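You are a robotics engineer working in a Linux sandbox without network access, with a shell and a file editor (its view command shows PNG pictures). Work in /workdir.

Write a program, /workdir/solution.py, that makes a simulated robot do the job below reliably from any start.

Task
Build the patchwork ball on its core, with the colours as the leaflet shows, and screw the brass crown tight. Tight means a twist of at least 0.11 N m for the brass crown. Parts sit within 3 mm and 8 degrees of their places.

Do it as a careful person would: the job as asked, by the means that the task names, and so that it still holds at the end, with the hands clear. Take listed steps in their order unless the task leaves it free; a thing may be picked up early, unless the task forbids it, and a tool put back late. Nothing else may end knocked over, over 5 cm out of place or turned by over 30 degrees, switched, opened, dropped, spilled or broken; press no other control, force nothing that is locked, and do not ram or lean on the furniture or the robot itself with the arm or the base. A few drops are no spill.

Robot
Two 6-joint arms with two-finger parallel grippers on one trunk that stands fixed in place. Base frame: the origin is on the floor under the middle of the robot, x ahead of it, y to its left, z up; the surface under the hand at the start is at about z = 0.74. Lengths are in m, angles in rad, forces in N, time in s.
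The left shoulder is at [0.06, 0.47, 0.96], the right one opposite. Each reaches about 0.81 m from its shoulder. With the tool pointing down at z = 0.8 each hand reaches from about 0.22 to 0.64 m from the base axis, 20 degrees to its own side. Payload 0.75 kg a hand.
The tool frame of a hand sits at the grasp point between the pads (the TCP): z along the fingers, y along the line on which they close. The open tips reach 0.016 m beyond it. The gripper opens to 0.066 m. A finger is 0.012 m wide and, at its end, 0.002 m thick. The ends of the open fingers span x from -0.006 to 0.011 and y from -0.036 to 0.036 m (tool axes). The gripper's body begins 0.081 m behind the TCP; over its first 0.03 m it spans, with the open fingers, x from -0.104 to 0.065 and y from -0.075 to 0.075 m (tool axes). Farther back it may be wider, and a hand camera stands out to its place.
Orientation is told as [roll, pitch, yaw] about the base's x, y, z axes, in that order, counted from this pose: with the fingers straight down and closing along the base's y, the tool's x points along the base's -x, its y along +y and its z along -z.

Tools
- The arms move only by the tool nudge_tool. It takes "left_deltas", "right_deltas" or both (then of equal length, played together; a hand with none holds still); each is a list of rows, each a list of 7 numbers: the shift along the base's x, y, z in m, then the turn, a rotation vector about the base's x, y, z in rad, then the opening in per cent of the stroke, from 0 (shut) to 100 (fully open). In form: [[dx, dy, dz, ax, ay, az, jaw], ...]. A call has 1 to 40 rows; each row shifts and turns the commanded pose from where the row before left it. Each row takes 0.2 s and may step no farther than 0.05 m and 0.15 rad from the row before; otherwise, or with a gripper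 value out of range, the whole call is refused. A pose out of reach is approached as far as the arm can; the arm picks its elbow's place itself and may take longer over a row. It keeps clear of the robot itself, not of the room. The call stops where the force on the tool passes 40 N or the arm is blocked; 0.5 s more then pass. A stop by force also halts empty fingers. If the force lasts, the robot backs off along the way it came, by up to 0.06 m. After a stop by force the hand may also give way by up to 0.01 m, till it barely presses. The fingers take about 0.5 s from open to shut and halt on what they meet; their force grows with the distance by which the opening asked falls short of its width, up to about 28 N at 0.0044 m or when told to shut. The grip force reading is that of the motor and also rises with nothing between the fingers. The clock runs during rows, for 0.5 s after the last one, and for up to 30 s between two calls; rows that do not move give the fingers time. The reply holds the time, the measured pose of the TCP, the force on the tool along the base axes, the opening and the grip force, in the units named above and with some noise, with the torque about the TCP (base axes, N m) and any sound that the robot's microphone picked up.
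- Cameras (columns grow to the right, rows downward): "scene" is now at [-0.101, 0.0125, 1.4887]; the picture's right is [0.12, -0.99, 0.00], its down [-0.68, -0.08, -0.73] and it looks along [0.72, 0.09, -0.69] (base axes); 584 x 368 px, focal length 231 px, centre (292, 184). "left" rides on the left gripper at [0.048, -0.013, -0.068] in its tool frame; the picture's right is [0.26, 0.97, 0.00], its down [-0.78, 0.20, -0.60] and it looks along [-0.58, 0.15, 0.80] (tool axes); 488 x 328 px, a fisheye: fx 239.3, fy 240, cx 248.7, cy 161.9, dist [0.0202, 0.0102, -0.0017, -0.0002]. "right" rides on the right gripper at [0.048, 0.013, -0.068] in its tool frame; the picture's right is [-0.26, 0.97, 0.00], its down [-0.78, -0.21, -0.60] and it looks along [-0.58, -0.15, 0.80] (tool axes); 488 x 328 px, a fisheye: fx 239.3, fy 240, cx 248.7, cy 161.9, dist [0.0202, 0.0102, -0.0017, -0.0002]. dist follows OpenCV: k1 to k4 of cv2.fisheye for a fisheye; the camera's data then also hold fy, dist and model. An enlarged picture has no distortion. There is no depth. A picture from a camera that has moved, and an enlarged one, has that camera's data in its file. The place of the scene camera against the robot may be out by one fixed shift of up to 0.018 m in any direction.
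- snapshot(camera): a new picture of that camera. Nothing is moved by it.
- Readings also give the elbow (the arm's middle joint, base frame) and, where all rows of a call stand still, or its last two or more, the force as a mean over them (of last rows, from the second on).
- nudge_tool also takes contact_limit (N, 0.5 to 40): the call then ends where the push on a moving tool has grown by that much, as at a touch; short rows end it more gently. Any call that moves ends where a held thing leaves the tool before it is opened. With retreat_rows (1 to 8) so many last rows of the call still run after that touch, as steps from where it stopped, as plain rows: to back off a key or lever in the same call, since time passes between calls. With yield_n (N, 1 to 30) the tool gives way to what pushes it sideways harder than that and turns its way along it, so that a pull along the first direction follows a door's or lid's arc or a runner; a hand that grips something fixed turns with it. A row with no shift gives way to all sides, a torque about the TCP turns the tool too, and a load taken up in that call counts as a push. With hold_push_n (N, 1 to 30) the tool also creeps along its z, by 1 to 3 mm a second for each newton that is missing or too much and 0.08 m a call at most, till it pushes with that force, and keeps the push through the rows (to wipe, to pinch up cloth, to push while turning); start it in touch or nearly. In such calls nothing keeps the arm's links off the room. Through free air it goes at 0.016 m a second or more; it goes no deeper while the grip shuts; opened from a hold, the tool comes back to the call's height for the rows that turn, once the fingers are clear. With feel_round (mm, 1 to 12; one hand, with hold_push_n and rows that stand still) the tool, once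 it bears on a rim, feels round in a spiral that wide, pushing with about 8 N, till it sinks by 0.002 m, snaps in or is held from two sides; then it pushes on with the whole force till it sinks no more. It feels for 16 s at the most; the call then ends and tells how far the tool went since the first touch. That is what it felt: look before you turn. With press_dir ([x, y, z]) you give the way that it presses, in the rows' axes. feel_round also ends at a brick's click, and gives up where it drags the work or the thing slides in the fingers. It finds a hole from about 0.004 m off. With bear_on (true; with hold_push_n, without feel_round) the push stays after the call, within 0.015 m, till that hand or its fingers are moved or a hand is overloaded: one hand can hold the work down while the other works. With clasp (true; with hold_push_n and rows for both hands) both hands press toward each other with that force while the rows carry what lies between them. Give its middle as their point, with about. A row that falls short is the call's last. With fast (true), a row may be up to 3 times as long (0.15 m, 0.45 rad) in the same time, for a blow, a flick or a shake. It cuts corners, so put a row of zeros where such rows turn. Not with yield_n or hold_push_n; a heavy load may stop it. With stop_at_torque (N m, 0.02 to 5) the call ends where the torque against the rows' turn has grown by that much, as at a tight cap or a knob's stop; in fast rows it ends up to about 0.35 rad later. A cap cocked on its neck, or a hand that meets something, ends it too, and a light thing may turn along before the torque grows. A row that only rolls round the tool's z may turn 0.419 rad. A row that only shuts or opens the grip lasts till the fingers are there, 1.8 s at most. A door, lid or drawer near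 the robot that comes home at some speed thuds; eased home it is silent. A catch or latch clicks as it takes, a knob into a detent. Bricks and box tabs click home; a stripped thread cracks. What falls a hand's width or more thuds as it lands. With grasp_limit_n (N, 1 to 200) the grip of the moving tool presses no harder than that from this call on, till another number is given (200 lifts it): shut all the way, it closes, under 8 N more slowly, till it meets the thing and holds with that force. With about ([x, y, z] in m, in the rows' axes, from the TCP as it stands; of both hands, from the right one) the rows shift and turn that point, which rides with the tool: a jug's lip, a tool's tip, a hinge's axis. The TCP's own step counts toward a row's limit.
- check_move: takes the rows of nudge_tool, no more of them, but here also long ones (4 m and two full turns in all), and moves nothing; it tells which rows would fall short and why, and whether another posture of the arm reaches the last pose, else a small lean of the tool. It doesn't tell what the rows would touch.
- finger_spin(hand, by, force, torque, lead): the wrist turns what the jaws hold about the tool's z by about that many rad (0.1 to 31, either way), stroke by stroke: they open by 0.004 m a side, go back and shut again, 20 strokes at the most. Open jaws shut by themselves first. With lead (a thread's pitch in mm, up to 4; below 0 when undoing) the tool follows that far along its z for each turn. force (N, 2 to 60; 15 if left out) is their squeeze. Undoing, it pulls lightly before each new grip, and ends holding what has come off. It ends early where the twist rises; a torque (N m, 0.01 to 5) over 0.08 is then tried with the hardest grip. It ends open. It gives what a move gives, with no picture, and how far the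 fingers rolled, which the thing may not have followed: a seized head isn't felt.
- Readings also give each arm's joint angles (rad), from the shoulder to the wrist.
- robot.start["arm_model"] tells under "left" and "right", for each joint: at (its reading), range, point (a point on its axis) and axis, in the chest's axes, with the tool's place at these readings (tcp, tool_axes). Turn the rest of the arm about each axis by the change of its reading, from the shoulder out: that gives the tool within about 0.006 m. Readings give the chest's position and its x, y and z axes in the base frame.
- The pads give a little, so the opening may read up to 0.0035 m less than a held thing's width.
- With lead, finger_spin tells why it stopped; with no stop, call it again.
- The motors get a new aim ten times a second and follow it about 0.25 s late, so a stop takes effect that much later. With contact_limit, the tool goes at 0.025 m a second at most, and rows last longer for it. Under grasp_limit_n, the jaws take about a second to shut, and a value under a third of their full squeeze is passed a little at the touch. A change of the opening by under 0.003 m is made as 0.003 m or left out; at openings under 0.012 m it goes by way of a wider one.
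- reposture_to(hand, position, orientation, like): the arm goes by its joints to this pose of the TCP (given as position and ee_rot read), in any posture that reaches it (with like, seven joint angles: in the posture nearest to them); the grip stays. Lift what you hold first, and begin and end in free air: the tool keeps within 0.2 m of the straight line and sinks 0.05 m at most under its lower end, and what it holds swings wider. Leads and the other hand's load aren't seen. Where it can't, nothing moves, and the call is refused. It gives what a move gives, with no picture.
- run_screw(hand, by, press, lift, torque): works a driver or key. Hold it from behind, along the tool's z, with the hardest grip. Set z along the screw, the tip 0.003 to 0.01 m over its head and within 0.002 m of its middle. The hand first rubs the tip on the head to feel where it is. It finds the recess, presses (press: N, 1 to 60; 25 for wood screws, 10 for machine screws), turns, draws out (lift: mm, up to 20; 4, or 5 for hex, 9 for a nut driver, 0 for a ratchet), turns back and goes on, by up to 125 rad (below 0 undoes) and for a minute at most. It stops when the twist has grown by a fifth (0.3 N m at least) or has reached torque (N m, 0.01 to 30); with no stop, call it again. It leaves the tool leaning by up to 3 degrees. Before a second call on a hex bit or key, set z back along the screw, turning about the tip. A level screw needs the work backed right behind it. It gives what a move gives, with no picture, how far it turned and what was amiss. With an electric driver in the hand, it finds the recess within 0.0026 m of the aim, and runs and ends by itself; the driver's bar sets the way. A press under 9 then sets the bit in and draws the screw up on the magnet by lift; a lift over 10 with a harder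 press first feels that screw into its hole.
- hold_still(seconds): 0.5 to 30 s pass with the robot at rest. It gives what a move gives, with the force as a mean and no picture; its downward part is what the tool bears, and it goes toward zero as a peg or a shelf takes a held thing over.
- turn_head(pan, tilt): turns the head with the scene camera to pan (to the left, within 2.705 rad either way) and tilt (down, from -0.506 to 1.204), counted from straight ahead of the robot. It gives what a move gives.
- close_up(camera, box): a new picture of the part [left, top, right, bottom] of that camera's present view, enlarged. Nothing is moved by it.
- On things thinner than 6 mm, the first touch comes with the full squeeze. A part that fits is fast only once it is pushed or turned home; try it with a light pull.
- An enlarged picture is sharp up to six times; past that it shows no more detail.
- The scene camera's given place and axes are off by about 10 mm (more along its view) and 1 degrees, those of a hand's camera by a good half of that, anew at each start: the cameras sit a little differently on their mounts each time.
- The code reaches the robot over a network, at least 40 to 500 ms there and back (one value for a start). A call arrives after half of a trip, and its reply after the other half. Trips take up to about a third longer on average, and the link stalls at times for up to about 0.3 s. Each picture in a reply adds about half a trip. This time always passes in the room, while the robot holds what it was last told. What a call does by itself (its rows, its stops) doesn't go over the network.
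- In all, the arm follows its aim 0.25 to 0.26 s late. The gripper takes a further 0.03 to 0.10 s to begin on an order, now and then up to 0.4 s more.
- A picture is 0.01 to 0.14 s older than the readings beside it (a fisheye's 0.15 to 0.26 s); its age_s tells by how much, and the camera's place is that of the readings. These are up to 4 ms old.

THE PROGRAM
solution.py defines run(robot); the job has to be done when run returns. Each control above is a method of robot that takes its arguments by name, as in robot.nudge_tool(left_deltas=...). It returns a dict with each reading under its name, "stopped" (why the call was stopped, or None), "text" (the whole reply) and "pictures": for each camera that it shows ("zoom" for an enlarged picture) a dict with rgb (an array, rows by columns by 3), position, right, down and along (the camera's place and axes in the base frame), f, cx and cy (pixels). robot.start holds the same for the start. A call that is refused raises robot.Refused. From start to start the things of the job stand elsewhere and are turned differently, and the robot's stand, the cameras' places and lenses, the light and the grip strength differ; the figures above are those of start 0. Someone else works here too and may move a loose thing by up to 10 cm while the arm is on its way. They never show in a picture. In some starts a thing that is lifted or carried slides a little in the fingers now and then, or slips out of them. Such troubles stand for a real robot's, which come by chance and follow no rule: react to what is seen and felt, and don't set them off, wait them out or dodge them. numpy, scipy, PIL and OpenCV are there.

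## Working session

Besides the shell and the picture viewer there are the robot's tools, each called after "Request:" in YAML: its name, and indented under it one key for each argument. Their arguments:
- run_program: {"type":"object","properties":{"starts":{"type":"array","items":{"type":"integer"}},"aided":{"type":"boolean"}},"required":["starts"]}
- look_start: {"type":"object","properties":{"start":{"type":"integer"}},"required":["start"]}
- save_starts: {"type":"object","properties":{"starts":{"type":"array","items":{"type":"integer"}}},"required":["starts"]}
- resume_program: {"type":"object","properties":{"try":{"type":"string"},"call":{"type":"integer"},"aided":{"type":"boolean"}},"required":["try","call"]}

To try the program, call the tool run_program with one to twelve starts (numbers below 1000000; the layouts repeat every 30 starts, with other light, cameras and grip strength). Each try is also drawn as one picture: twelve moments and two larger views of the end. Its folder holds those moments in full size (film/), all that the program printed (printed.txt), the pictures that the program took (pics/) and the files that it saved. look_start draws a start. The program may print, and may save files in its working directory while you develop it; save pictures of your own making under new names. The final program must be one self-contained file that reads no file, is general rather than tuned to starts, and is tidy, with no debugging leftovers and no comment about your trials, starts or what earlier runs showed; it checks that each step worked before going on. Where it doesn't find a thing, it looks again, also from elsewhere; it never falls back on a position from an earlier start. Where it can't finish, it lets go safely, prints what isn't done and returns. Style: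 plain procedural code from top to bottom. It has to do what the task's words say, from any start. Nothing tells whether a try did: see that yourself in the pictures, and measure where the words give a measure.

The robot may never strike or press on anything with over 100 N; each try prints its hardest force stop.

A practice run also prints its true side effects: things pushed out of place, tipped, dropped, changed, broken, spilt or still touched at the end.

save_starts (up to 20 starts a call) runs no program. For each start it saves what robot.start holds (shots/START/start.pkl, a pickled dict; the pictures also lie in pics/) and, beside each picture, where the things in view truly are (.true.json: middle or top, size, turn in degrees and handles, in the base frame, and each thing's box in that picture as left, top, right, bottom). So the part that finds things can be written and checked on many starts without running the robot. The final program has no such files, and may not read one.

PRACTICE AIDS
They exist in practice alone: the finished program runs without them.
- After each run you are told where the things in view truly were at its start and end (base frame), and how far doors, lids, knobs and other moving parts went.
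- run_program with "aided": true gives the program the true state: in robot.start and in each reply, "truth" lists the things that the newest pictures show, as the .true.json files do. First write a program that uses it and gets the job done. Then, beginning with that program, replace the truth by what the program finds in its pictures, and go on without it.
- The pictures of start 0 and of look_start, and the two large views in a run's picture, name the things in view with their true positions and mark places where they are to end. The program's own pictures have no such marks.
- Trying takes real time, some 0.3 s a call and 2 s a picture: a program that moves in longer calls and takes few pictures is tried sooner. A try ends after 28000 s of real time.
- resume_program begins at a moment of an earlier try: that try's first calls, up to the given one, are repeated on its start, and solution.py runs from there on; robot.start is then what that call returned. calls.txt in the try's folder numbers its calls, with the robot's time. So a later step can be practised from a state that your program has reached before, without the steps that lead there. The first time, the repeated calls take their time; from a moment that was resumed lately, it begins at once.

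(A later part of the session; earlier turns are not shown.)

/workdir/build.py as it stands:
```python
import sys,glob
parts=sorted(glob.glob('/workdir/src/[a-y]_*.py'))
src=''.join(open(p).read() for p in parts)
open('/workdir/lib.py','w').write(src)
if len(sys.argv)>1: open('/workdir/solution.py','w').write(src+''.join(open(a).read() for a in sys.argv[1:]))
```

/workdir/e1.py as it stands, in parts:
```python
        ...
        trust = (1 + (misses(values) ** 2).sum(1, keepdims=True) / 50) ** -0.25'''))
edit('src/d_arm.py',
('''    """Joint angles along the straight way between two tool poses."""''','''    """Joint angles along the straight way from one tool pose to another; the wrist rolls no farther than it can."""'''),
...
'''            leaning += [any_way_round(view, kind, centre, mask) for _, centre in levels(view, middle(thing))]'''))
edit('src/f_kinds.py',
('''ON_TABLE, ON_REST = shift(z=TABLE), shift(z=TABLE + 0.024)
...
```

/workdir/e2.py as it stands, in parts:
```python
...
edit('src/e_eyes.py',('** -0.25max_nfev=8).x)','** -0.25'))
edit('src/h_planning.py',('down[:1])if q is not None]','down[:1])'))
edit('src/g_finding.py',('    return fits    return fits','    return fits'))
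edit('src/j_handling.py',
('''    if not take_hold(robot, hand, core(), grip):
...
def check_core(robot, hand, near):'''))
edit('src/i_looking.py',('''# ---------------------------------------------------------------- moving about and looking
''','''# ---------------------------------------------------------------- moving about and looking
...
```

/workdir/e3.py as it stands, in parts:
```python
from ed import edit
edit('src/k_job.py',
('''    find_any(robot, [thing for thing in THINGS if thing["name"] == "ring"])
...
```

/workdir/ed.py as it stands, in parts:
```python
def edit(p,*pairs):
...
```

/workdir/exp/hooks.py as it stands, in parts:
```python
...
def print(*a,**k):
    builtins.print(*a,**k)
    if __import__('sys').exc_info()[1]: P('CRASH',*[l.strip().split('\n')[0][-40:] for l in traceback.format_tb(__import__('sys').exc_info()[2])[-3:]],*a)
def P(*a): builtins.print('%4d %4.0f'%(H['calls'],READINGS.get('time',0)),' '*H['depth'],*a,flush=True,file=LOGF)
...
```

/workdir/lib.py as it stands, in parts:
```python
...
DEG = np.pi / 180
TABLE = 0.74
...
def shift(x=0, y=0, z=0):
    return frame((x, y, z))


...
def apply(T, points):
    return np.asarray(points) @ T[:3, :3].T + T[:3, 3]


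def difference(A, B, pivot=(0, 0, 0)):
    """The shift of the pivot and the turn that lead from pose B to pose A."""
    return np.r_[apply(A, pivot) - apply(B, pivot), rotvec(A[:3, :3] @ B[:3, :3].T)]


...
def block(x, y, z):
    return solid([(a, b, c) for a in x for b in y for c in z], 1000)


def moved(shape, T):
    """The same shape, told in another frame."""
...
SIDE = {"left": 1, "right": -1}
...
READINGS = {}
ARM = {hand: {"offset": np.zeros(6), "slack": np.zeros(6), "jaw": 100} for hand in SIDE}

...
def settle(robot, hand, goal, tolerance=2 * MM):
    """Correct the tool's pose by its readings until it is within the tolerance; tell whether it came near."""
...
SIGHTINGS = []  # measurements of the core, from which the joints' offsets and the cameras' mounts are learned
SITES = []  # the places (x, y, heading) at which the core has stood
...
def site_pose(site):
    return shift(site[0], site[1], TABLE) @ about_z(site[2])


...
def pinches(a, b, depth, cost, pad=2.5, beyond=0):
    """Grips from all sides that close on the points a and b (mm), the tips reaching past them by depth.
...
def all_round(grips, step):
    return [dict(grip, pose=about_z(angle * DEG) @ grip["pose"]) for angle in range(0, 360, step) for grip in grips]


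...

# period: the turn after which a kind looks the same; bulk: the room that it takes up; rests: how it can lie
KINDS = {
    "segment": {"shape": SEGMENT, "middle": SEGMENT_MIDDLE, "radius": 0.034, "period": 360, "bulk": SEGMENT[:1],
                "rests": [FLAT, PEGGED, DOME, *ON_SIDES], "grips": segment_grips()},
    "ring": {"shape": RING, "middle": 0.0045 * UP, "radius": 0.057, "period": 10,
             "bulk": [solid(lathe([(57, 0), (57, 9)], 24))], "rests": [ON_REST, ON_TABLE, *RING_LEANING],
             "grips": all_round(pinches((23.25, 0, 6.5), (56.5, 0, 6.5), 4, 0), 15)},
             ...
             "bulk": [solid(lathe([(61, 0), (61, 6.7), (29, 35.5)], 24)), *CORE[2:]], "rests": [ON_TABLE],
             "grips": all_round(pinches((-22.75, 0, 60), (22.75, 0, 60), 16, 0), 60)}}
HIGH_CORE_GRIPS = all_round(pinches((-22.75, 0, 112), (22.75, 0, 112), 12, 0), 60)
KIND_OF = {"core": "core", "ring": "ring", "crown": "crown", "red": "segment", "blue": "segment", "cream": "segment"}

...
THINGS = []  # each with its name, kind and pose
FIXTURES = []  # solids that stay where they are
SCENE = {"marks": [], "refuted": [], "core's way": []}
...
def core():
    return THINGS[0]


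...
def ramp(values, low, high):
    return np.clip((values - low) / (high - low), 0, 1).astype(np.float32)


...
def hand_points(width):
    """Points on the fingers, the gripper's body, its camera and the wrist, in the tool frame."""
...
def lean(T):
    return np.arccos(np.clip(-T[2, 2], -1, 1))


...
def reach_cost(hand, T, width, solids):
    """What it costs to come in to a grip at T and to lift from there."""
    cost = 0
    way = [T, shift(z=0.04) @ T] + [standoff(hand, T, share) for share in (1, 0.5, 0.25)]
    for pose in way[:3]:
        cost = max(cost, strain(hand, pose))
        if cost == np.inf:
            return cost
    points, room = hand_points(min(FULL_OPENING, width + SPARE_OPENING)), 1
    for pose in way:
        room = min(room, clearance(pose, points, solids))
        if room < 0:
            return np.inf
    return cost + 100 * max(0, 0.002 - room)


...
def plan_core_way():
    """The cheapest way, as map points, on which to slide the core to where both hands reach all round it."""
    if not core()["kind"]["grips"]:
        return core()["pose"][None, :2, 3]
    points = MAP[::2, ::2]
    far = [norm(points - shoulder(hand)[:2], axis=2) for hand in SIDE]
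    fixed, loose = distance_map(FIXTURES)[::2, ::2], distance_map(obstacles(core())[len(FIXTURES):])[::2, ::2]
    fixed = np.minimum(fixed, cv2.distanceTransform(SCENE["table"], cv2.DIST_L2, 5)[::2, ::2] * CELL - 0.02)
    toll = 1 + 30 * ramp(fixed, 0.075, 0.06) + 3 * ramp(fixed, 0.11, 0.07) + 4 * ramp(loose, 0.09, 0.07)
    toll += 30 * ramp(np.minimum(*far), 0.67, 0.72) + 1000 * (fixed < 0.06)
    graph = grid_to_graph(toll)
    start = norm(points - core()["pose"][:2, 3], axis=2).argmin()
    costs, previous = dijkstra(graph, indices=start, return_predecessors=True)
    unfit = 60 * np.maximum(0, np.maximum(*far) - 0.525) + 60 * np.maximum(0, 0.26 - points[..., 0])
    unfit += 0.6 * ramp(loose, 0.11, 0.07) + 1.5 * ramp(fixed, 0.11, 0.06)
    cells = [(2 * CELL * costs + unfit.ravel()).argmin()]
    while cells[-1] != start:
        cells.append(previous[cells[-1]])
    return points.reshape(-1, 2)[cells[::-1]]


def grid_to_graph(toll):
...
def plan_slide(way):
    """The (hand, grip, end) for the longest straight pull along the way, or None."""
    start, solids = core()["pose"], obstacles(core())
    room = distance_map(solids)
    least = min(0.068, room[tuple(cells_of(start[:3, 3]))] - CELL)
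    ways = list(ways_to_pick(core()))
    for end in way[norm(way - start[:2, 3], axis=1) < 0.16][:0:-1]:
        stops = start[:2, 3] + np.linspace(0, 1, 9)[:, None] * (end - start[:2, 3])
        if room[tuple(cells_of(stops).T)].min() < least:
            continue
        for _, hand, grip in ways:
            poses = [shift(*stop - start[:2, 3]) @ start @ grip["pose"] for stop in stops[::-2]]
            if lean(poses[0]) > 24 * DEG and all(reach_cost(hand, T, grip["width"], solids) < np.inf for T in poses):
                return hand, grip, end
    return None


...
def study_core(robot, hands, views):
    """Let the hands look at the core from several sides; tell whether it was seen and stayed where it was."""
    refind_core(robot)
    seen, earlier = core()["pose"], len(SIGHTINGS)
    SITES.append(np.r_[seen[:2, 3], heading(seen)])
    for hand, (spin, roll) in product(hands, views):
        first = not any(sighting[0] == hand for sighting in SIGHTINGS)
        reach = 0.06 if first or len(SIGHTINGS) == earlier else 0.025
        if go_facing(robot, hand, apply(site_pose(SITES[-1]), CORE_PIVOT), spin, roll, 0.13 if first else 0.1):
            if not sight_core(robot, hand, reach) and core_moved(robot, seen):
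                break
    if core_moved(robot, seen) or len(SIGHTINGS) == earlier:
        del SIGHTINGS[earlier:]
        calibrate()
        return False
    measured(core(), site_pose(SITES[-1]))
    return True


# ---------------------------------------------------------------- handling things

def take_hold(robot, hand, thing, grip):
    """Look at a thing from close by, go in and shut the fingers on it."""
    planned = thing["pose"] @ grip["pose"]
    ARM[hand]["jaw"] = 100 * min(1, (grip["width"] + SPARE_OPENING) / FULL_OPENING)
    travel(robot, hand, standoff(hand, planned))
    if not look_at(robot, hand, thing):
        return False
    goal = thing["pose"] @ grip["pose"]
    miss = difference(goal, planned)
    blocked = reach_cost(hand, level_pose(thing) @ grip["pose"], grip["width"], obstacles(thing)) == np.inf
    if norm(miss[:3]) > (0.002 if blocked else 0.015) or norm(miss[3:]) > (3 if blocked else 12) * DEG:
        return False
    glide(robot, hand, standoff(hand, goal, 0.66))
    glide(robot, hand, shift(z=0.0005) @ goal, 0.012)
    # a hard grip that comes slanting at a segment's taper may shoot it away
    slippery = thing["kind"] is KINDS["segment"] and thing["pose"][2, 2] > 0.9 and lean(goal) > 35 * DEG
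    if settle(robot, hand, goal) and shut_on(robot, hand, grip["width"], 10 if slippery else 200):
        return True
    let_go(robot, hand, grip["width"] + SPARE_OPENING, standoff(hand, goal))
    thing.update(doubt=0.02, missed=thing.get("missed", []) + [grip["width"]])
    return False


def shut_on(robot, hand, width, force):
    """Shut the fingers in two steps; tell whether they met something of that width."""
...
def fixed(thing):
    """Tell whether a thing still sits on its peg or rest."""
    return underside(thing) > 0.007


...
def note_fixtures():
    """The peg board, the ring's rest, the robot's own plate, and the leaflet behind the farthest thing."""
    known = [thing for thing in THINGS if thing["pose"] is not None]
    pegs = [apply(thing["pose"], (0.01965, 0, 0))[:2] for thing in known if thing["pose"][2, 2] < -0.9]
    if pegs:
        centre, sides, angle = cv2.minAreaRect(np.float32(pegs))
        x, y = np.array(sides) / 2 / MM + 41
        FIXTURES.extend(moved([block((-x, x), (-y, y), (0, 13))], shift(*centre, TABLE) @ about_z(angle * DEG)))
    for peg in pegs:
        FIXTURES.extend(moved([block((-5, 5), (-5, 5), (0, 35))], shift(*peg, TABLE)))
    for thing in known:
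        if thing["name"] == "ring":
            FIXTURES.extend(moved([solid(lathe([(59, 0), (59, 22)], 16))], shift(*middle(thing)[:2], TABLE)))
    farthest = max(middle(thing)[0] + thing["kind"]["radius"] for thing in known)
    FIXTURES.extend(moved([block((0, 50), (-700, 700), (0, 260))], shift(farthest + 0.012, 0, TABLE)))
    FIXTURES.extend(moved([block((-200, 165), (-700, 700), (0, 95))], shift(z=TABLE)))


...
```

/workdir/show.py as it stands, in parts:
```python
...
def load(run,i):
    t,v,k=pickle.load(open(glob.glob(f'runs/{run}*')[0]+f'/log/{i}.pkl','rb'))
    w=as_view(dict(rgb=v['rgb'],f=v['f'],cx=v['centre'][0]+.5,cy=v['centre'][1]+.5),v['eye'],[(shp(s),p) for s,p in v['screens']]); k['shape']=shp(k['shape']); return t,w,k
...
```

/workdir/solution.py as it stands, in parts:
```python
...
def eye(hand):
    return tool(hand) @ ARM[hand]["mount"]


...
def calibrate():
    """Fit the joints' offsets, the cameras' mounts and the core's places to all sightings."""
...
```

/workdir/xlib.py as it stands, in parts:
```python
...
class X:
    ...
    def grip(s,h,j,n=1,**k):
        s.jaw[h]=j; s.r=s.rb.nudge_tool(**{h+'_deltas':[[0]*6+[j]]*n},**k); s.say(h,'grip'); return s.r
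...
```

```bash
cd /workdir && cat > e4.py <<'E'
from ed import edit
edit('src/i_looking.py',('''        del SIGHTINGS[earlier:]
''','''        del SIGHTINGS[earlier:], SITES[-1]
'''))
edit('src/k_job.py',('block((-200, 165), (-700, 700), (0, 95))','block((-200, 178), (-700, 700), (0, 112))'),
('''    """The peg board, the ring's rest, the robot's own plate, and the leaflet behind the farthest thing."""''',
 '''    """The peg board, the ring's rest, the leaflet behind the farthest thing, and the room kept round the robot's plate."""'''))
edit('src/j_handling.py',('''# ---------------------------------------------------------------- handling things

''','''# ---------------------------------------------------------------- handling things

PATIENCE = 2100  # seconds after which nothing more is picked up


'''),
('''    planned = thing["pose"] @ grip["pose"]
''','''    if READINGS["time"] > PATIENCE:
        raise RuntimeError("the job is taking too long")
    planned = thing["pose"] @ grip["pose"]
'''))
E
python3 e4.py && python3 build.py && cat > t15.py <<'E'
from lib import *; import pickle
np.set_printoptions(precision=3,suppress=True)
st=pickle.load(open('runs/062_start125/state1.pkl','rb')); FIXTURES[:]=st[4]; SCENE.update(st[5])
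for h in SIDE: ARM[h].update(st[0][h])
THINGS[:]=[dict(t,kind=KINDS[KIND_OF[t['name']]]) for t in st[3]]
for x1,z1 in ((165,95),(178,112)):
  FIXTURES[-1:]=moved([block((-200, x1), (-700, 700), (0, z1))], shift(z=TABLE))
  for site in ((.216,-.003,36),(.216,0,10),(.225,.05,55),(.23,-.06,20),(.44,-.04,35)):
    core()['pose']=site_pose([site[0],site[1],site[2]*DEG]); way=plan_core_way(); p=plan_slide(way)
    if p:
        T=core()['pose']@p[1]['pose']; P=apply(T,hand_points(.062)); B=P[P[:,0]<.19]
        print(x1,site,way[-1],p[0],p[2],'lean %.0f'%(lean(T)/DEG),'lowest near plate',B[B[:,2].argmin()] if len(B) else None)
    else: print(x1,site,way[-1],None)
E
OMP_NUM_THREADS=1 python3 t15.py & (OMP_NUM_THREADS=1 timeout 60 python3 mock.py "[5,6]" 2>&1 | tail -2 | cut -c1-260); wait
```

```text
165 (0.216, -0.003, 36) [0.28 0.  ] right [0.28 0.  ] lean 25 lowest near plate [ 0.19  -0.019  0.783]
165 (0.216, 0, 10) [0.28 0.  ] right [0.28 0.  ] lean 25 lowest near plate [ 0.185 -0.015  0.886]
165 (0.225, 0.05, 55) [0.28 0.  ] right [0.28 0.  ] lean 25 lowest near plate [ 0.179 -0.01   0.891]
165 (0.23, -0.06, 20) [0.28 0.  ] right [0.28 0.  ] lean 25 lowest near plate [ 0.19  -0.067  0.803]
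165 (0.44, -0.04, 35) [0.288 0.   ] left [0.288 0.   ] lean 25 lowest near plate None
178 (0.216, -0.003, 36) [0.216 0.   ] None
178 (0.216, 0, 10) [0.216 0.   ] None
178 (0.225, 0.05, 55) [0.288 0.   ] right [0.288 0.   ] lean 25 lowest near plate [ 0.179 -0.01   0.891]
178 (0.23, -0.06, 20) [0.288 0.   ] right [0.288 0.   ] lean 25 lowest near plate None
178 (0.44, -0.04, 35) [0.288 0.   ] right [0.288 0.   ] lean 25 lowest near plate None
5 15s pullR24>29,0 | redL24/12 (redL19) redL24/56 bluL25/12 (bluL30) bluL25/60 creL14/12 creL10/20 rinR0/39 bluR35/23 (bluR25*) bluR0/27 creR4/27 creR10/25 redR0/33 redR0/33 (croL50) croL0/5
6 20s (bluR0) (redR0) pullL40>49,8 pullL24>34,4 pullL24>29,0 | redL14/12 redL0/48 bluL14/12 bluL0/48 creL14/12 creL14/12 (rinR19) rinR0/39 bluR0/27 bluR35/23 creR0/27 creR10/27 redR0/33 redR0/33 (croL14) croL0/5
```

```bash
cd /workdir && cat > e5.py <<'E'
from ed import edit
edit('src/k_job.py',('block((-200, 178), (-700, 700), (0, 112))','block((-200, 165), (-700, 700), (0, 95))'),
("and the room kept round the robot's plate.","and the robot's own plate."))
edit('src/j_handling.py',('''    if settle(robot, hand, goal) and shut_on(robot, hand, grip["width"], 10 if slippery else 200):
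''','''    if not settle(robot, hand, goal):
        ARM[hand]["barred"].append(goal)
    elif shut_on(robot, hand, grip["width"], 10 if slippery else 200):
'''))
edit('src/d_arm.py',('"jaw": 100} for','"jaw": 100, "barred": []} for'))
edit('src/h_planning.py',('''    """What it costs to come in to a grip at T and to lift from there."""
''','''    """What it costs to come in to a grip at T and to lift from there; too much where the arm was held off before."""
    if any(norm(difference(T, pose) / ([0.025] * 3 + [30 * DEG] * 3)) < 1 for pose in ARM[hand]["barred"]):
        return np.inf
'''),
('''    toll += 30 * ramp(np.minimum(*far), 0.67, 0.72) + 1000 * (fixed < 0.06)
    graph = grid_to_graph(toll)
    start = norm(points - core()["pose"][:2, 3], axis=2).argmin()
    costs, previous = dijkstra(graph, indices=start, return_predecessors=True)
''','''    start = norm(points - core()["pose"][:2, 3], axis=2).argmin()
    toll += 30 * ramp(np.minimum(*far), 0.67, 0.72) + 1000 * (fixed < min(0.06, fixed.flat[start]))
    costs, previous = dijkstra(grid_to_graph(toll), indices=start, return_predecessors=True)
'''))
edit('src/f_kinds.py',('''
# period: the turn''','''LOW_CORE_GRIPS = all_round(pinches((-22.75, 0, 60), (22.75, 0, 60), 16, 0), 60)
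HIGH_CORE_GRIPS = all_round(pinches((-22.75, 0, 112), (22.75, 0, 112), 12, 1), 60)

# period: the turn'''),
('''"grips": all_round(pinches((-22.75, 0, 60), (22.75, 0, 60), 16, 0), 60)}}
HIGH_CORE_GRIPS = all_round(pinches((-22.75, 0, 112), (22.75, 0, 112), 12, 0), 60)
''','''"grips": LOW_CORE_GRIPS + HIGH_CORE_GRIPS}}
'''))
edit('src/h_planning.py',('''    for end in way[norm(way - start[:2, 3], axis=1) < 0.16][:0:-1]:
''','''    for cost_limit, end in product((1, 2), way[norm(way - start[:2, 3], axis=1) < 0.16][:0:-1]):
'''),
('''            if lean(poses[0]) > 24 * DEG and all(reach_cost(hand, T, grip["width"], solids) < np.inf for T in poses):
''','''            if (grip["cost"] < cost_limit and lean(poses[0]) > 24 * DEG
                    and all(reach_cost(hand, T, grip["width"], solids) < np.inf for T in poses)):
'''))
E
python3 e5.py && python3 build.py && cat > t15.py <<'E'
from lib import *; import pickle,time
np.set_printoptions(precision=3,suppress=True)
st=pickle.load(open('runs/062_start125/state1.pkl','rb')); FIXTURES[:]=st[4]; SCENE.update(st[5])
for h in SIDE: ARM[h].update(st[0][h])
THINGS[:]=[dict(t,kind=KINDS[KIND_OF[t['name']]]) for t in st[3]]
core()['pose']=site_pose([.216,-.003,36*DEG])
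for k in range(9):
    t0=time.time(); way=plan_core_way(); p=plan_slide(way)
    if not p: print(None); break
    T=core()['pose']@p[1]['pose']; P=apply(T,hand_points(.062))[120:]
    print(p[0],p[2],'cost',p[1]['cost'],'lean %.0f'%(lean(T)/DEG),'wrist',apply(T,(0,0,-.2)),'min x',P[P[:,0].argmin()],'%.1fs'%(time.time()-t0)); ARM[p[0]]['barred'].append(T)
E
OMP_NUM_THREADS=1 python3 t15.py & (OMP_NUM_THREADS=1 timeout 60 python3 mock.py "[1,6]" 2>&1 | tail -2 | cut -c1-260); wait
```

```text
right [0.28 0.  ] cost 0 lean 25 wrist [ 0.267 -0.073  0.98 ] min x [ 0.142 -0.029  0.9  ] 1.1s
right [0.28 0.  ] cost 0 lean 25 wrist [ 0.264 -0.07   0.982] min x [0.119 0.003 0.918] 1.1s
left [0.28 0.  ] cost 0 lean 25 wrist [0.302 0.006 0.98 ] min x [0.186 0.069 0.9  ] 1.1s
right [0.28 0.  ] cost 0 lean 25 wrist [0.302 0.006 0.98 ] min x [0.186 0.069 0.9  ] 1.1s
left [0.28 0.  ] cost 0 lean 25 wrist [0.298 0.006 0.982] min x [0.146 0.065 0.918] 1.1s
right [0.28 0.  ] cost 0 lean 25 wrist [0.298 0.006 0.982] min x [0.146 0.065 0.918] 1.1s
left [0.28 0.  ] cost 0 lean 25 wrist [0.249 0.072 0.982] min x [ 0.122 -0.029  0.918] 1.1s
left [0.28 0.  ] cost 0 lean 35 wrist [0.263 0.104 0.962] min x [0.146 0.023 0.902] 1.0s
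right [0.28 0.  ] cost 0 lean 55 wrist [ 0.313 -0.137  0.913] min x [ 0.173 -0.072  0.898] 1.0s
1 15s (croL0) pullL29>68,17 pullL34>59,6 pullL29>44,1 pullL24>29,0 | redL14/12 redL0/48 bluL14/12 bluL14/12 creL14/12 creL14/12 rinR0/39 bluR0/27 bluR30/23 creR0/27 creR25/33 redR0/33 redR0/33 croL0/5
6 18s (bluR0) (redR0) pullL40>49,8 pullL24>34,4 pullL24>29,0 | redL14/12 redL0/48 bluL14/12 bluL0/48 creL14/12 creL14/12 (rinR19) rinR0/39 bluR0/27 bluR35/23 creR0/27 creR10/27 redR0/33 redR0/33 (croL14) croL0/5
```

```bash
cd /workdir && python3 - <<'E'
s=open('src/a_geometry.py').read()
if not s.startswith('"""'):
    open('src/a_geometry.py','w').write('''"""Build the patchwork ball on its core and screw the brass crown tight.

The scene camera finds the parts, and the hands' cameras measure them by fitting their outlines to the pictures.
The core is slid to where both hands reach it. Each part is then threaded on, let go and checked on its seat.
"""
'''+s)
E
python3 build.py && cp lib.py solution.py && python3 - <<'E'
import ast,re,builtins
s=open('/workdir/solution.py').read(); t=ast.parse(s)
defs=set()
for n in t.body:
    if isinstance(n,ast.FunctionDef): defs.add(n.name)
    elif isinstance(n,ast.Assign): defs|={x.id for tg in n.targets for x in ast.walk(tg) if isinstance(x,ast.Name)}
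    elif isinstance(n,(ast.Import,ast.ImportFrom)): defs|={a.asname or a.name for a in n.names}
loads={x.id for x in ast.walk(t) if isinstance(x,ast.Name) and isinstance(x.ctx,ast.Load)}
stores={x.id for x in ast.walk(t) if isinstance(x,ast.Name) and isinstance(x.ctx,ast.Store)}|{a.arg for x in ast.walk(t) if isinstance(x,ast.arguments) for a in x.args+x.kwonlyargs+[v for v in (x.vararg,x.kwarg) if v]}|{x.name for x in ast.walk(t) if isinstance(x,(ast.FunctionDef,ast.ExceptHandler))}
print('unused',defs-loads-{'run'},'undefined',loads-defs-stores-set(dir(builtins)))
print(len(s.splitlines()),'lines; longest',max(map(len,s.splitlines())),'; prints',len(re.findall(r'print\(',s)),'; files',re.findall(r'\bopen\(|pickle|np\.load|imread|truth',s))
E
head -16 solution.py; grep -n "def calibrate" -A26 solution.py | tail -18; cp solution.py final_v1.py
```

```text
unused set() undefined set()
1986 lines; longest 130 ; prints 2 ; files []
"""Build the patchwork ball on its core and screw the brass crown tight.

The scene camera finds the parts, and the hands' cameras measure them by fitting their outlines to the pictures.
The core is slid to where both hands reach it. Each part is then threaded on, let go and checked on its seat.
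"""
from itertools import islice, product

import cv2
import numpy as np
from numpy.linalg import inv, norm
from scipy.ndimage import gaussian_filter
from scipy.optimize import least_squares
from scipy.sparse import csr_matrix
from scipy.sparse.csgraph import dijkstra
from scipy.spatial import ConvexHull
from scipy.spatial.transform import Rotation
564-    def misses(values):
565-        unpack(values)
566-        return np.array([difference(forward(hand, angles + ARM[hand]["offset"]) @ ARM[hand]["mount"] @ seen,
567-                                    site_pose(SITES[site]), CORE_PIVOT) / ([0.4 * MM] * 3 + [0.15 * DEG] * 3)
568-                         for hand, angles, seen, site in SIGHTINGS]).reshape(-1, 6)
569-
570-    def misfits(values, trust):
571-        return np.r_[(trust * misses(values)).ravel(),
572-                     values[:24] / np.tile([2.5 * DEG] * 6 + [1.5 * MM] * 3 + [0.5 * DEG] * 3, 2)]
573-
574-    values, trust = np.concatenate([ARM[hand].get("learned", np.zeros(12)) for hand in SIDE] + SITES), 1
575-    for _ in range(4):
576-        values = least_squares(misfits, values, x_scale=0.01, max_nfev=4, args=(trust,)).x
577-        trust = (1 + (misses(values) ** 2).sum(1, keepdims=True) / 50) ** -0.25
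578-
579-
580-# ---------------------------------------------------------------- the kinds of things
581-
```

```bash
cd /workdir && python3 -c "
from solution import *
for h in SIDE: ARM[h]['first mount']=np.eye(4)
calibrate(); print(SITES, ARM['left']['offset']); SITES.append(np.r_[.3,0,0]); calibrate(); print(SITES)"
```

```text
[] [0. 0. 0. 0. 0. 0.]
[array([0.3, 0. , 0. ])]
```

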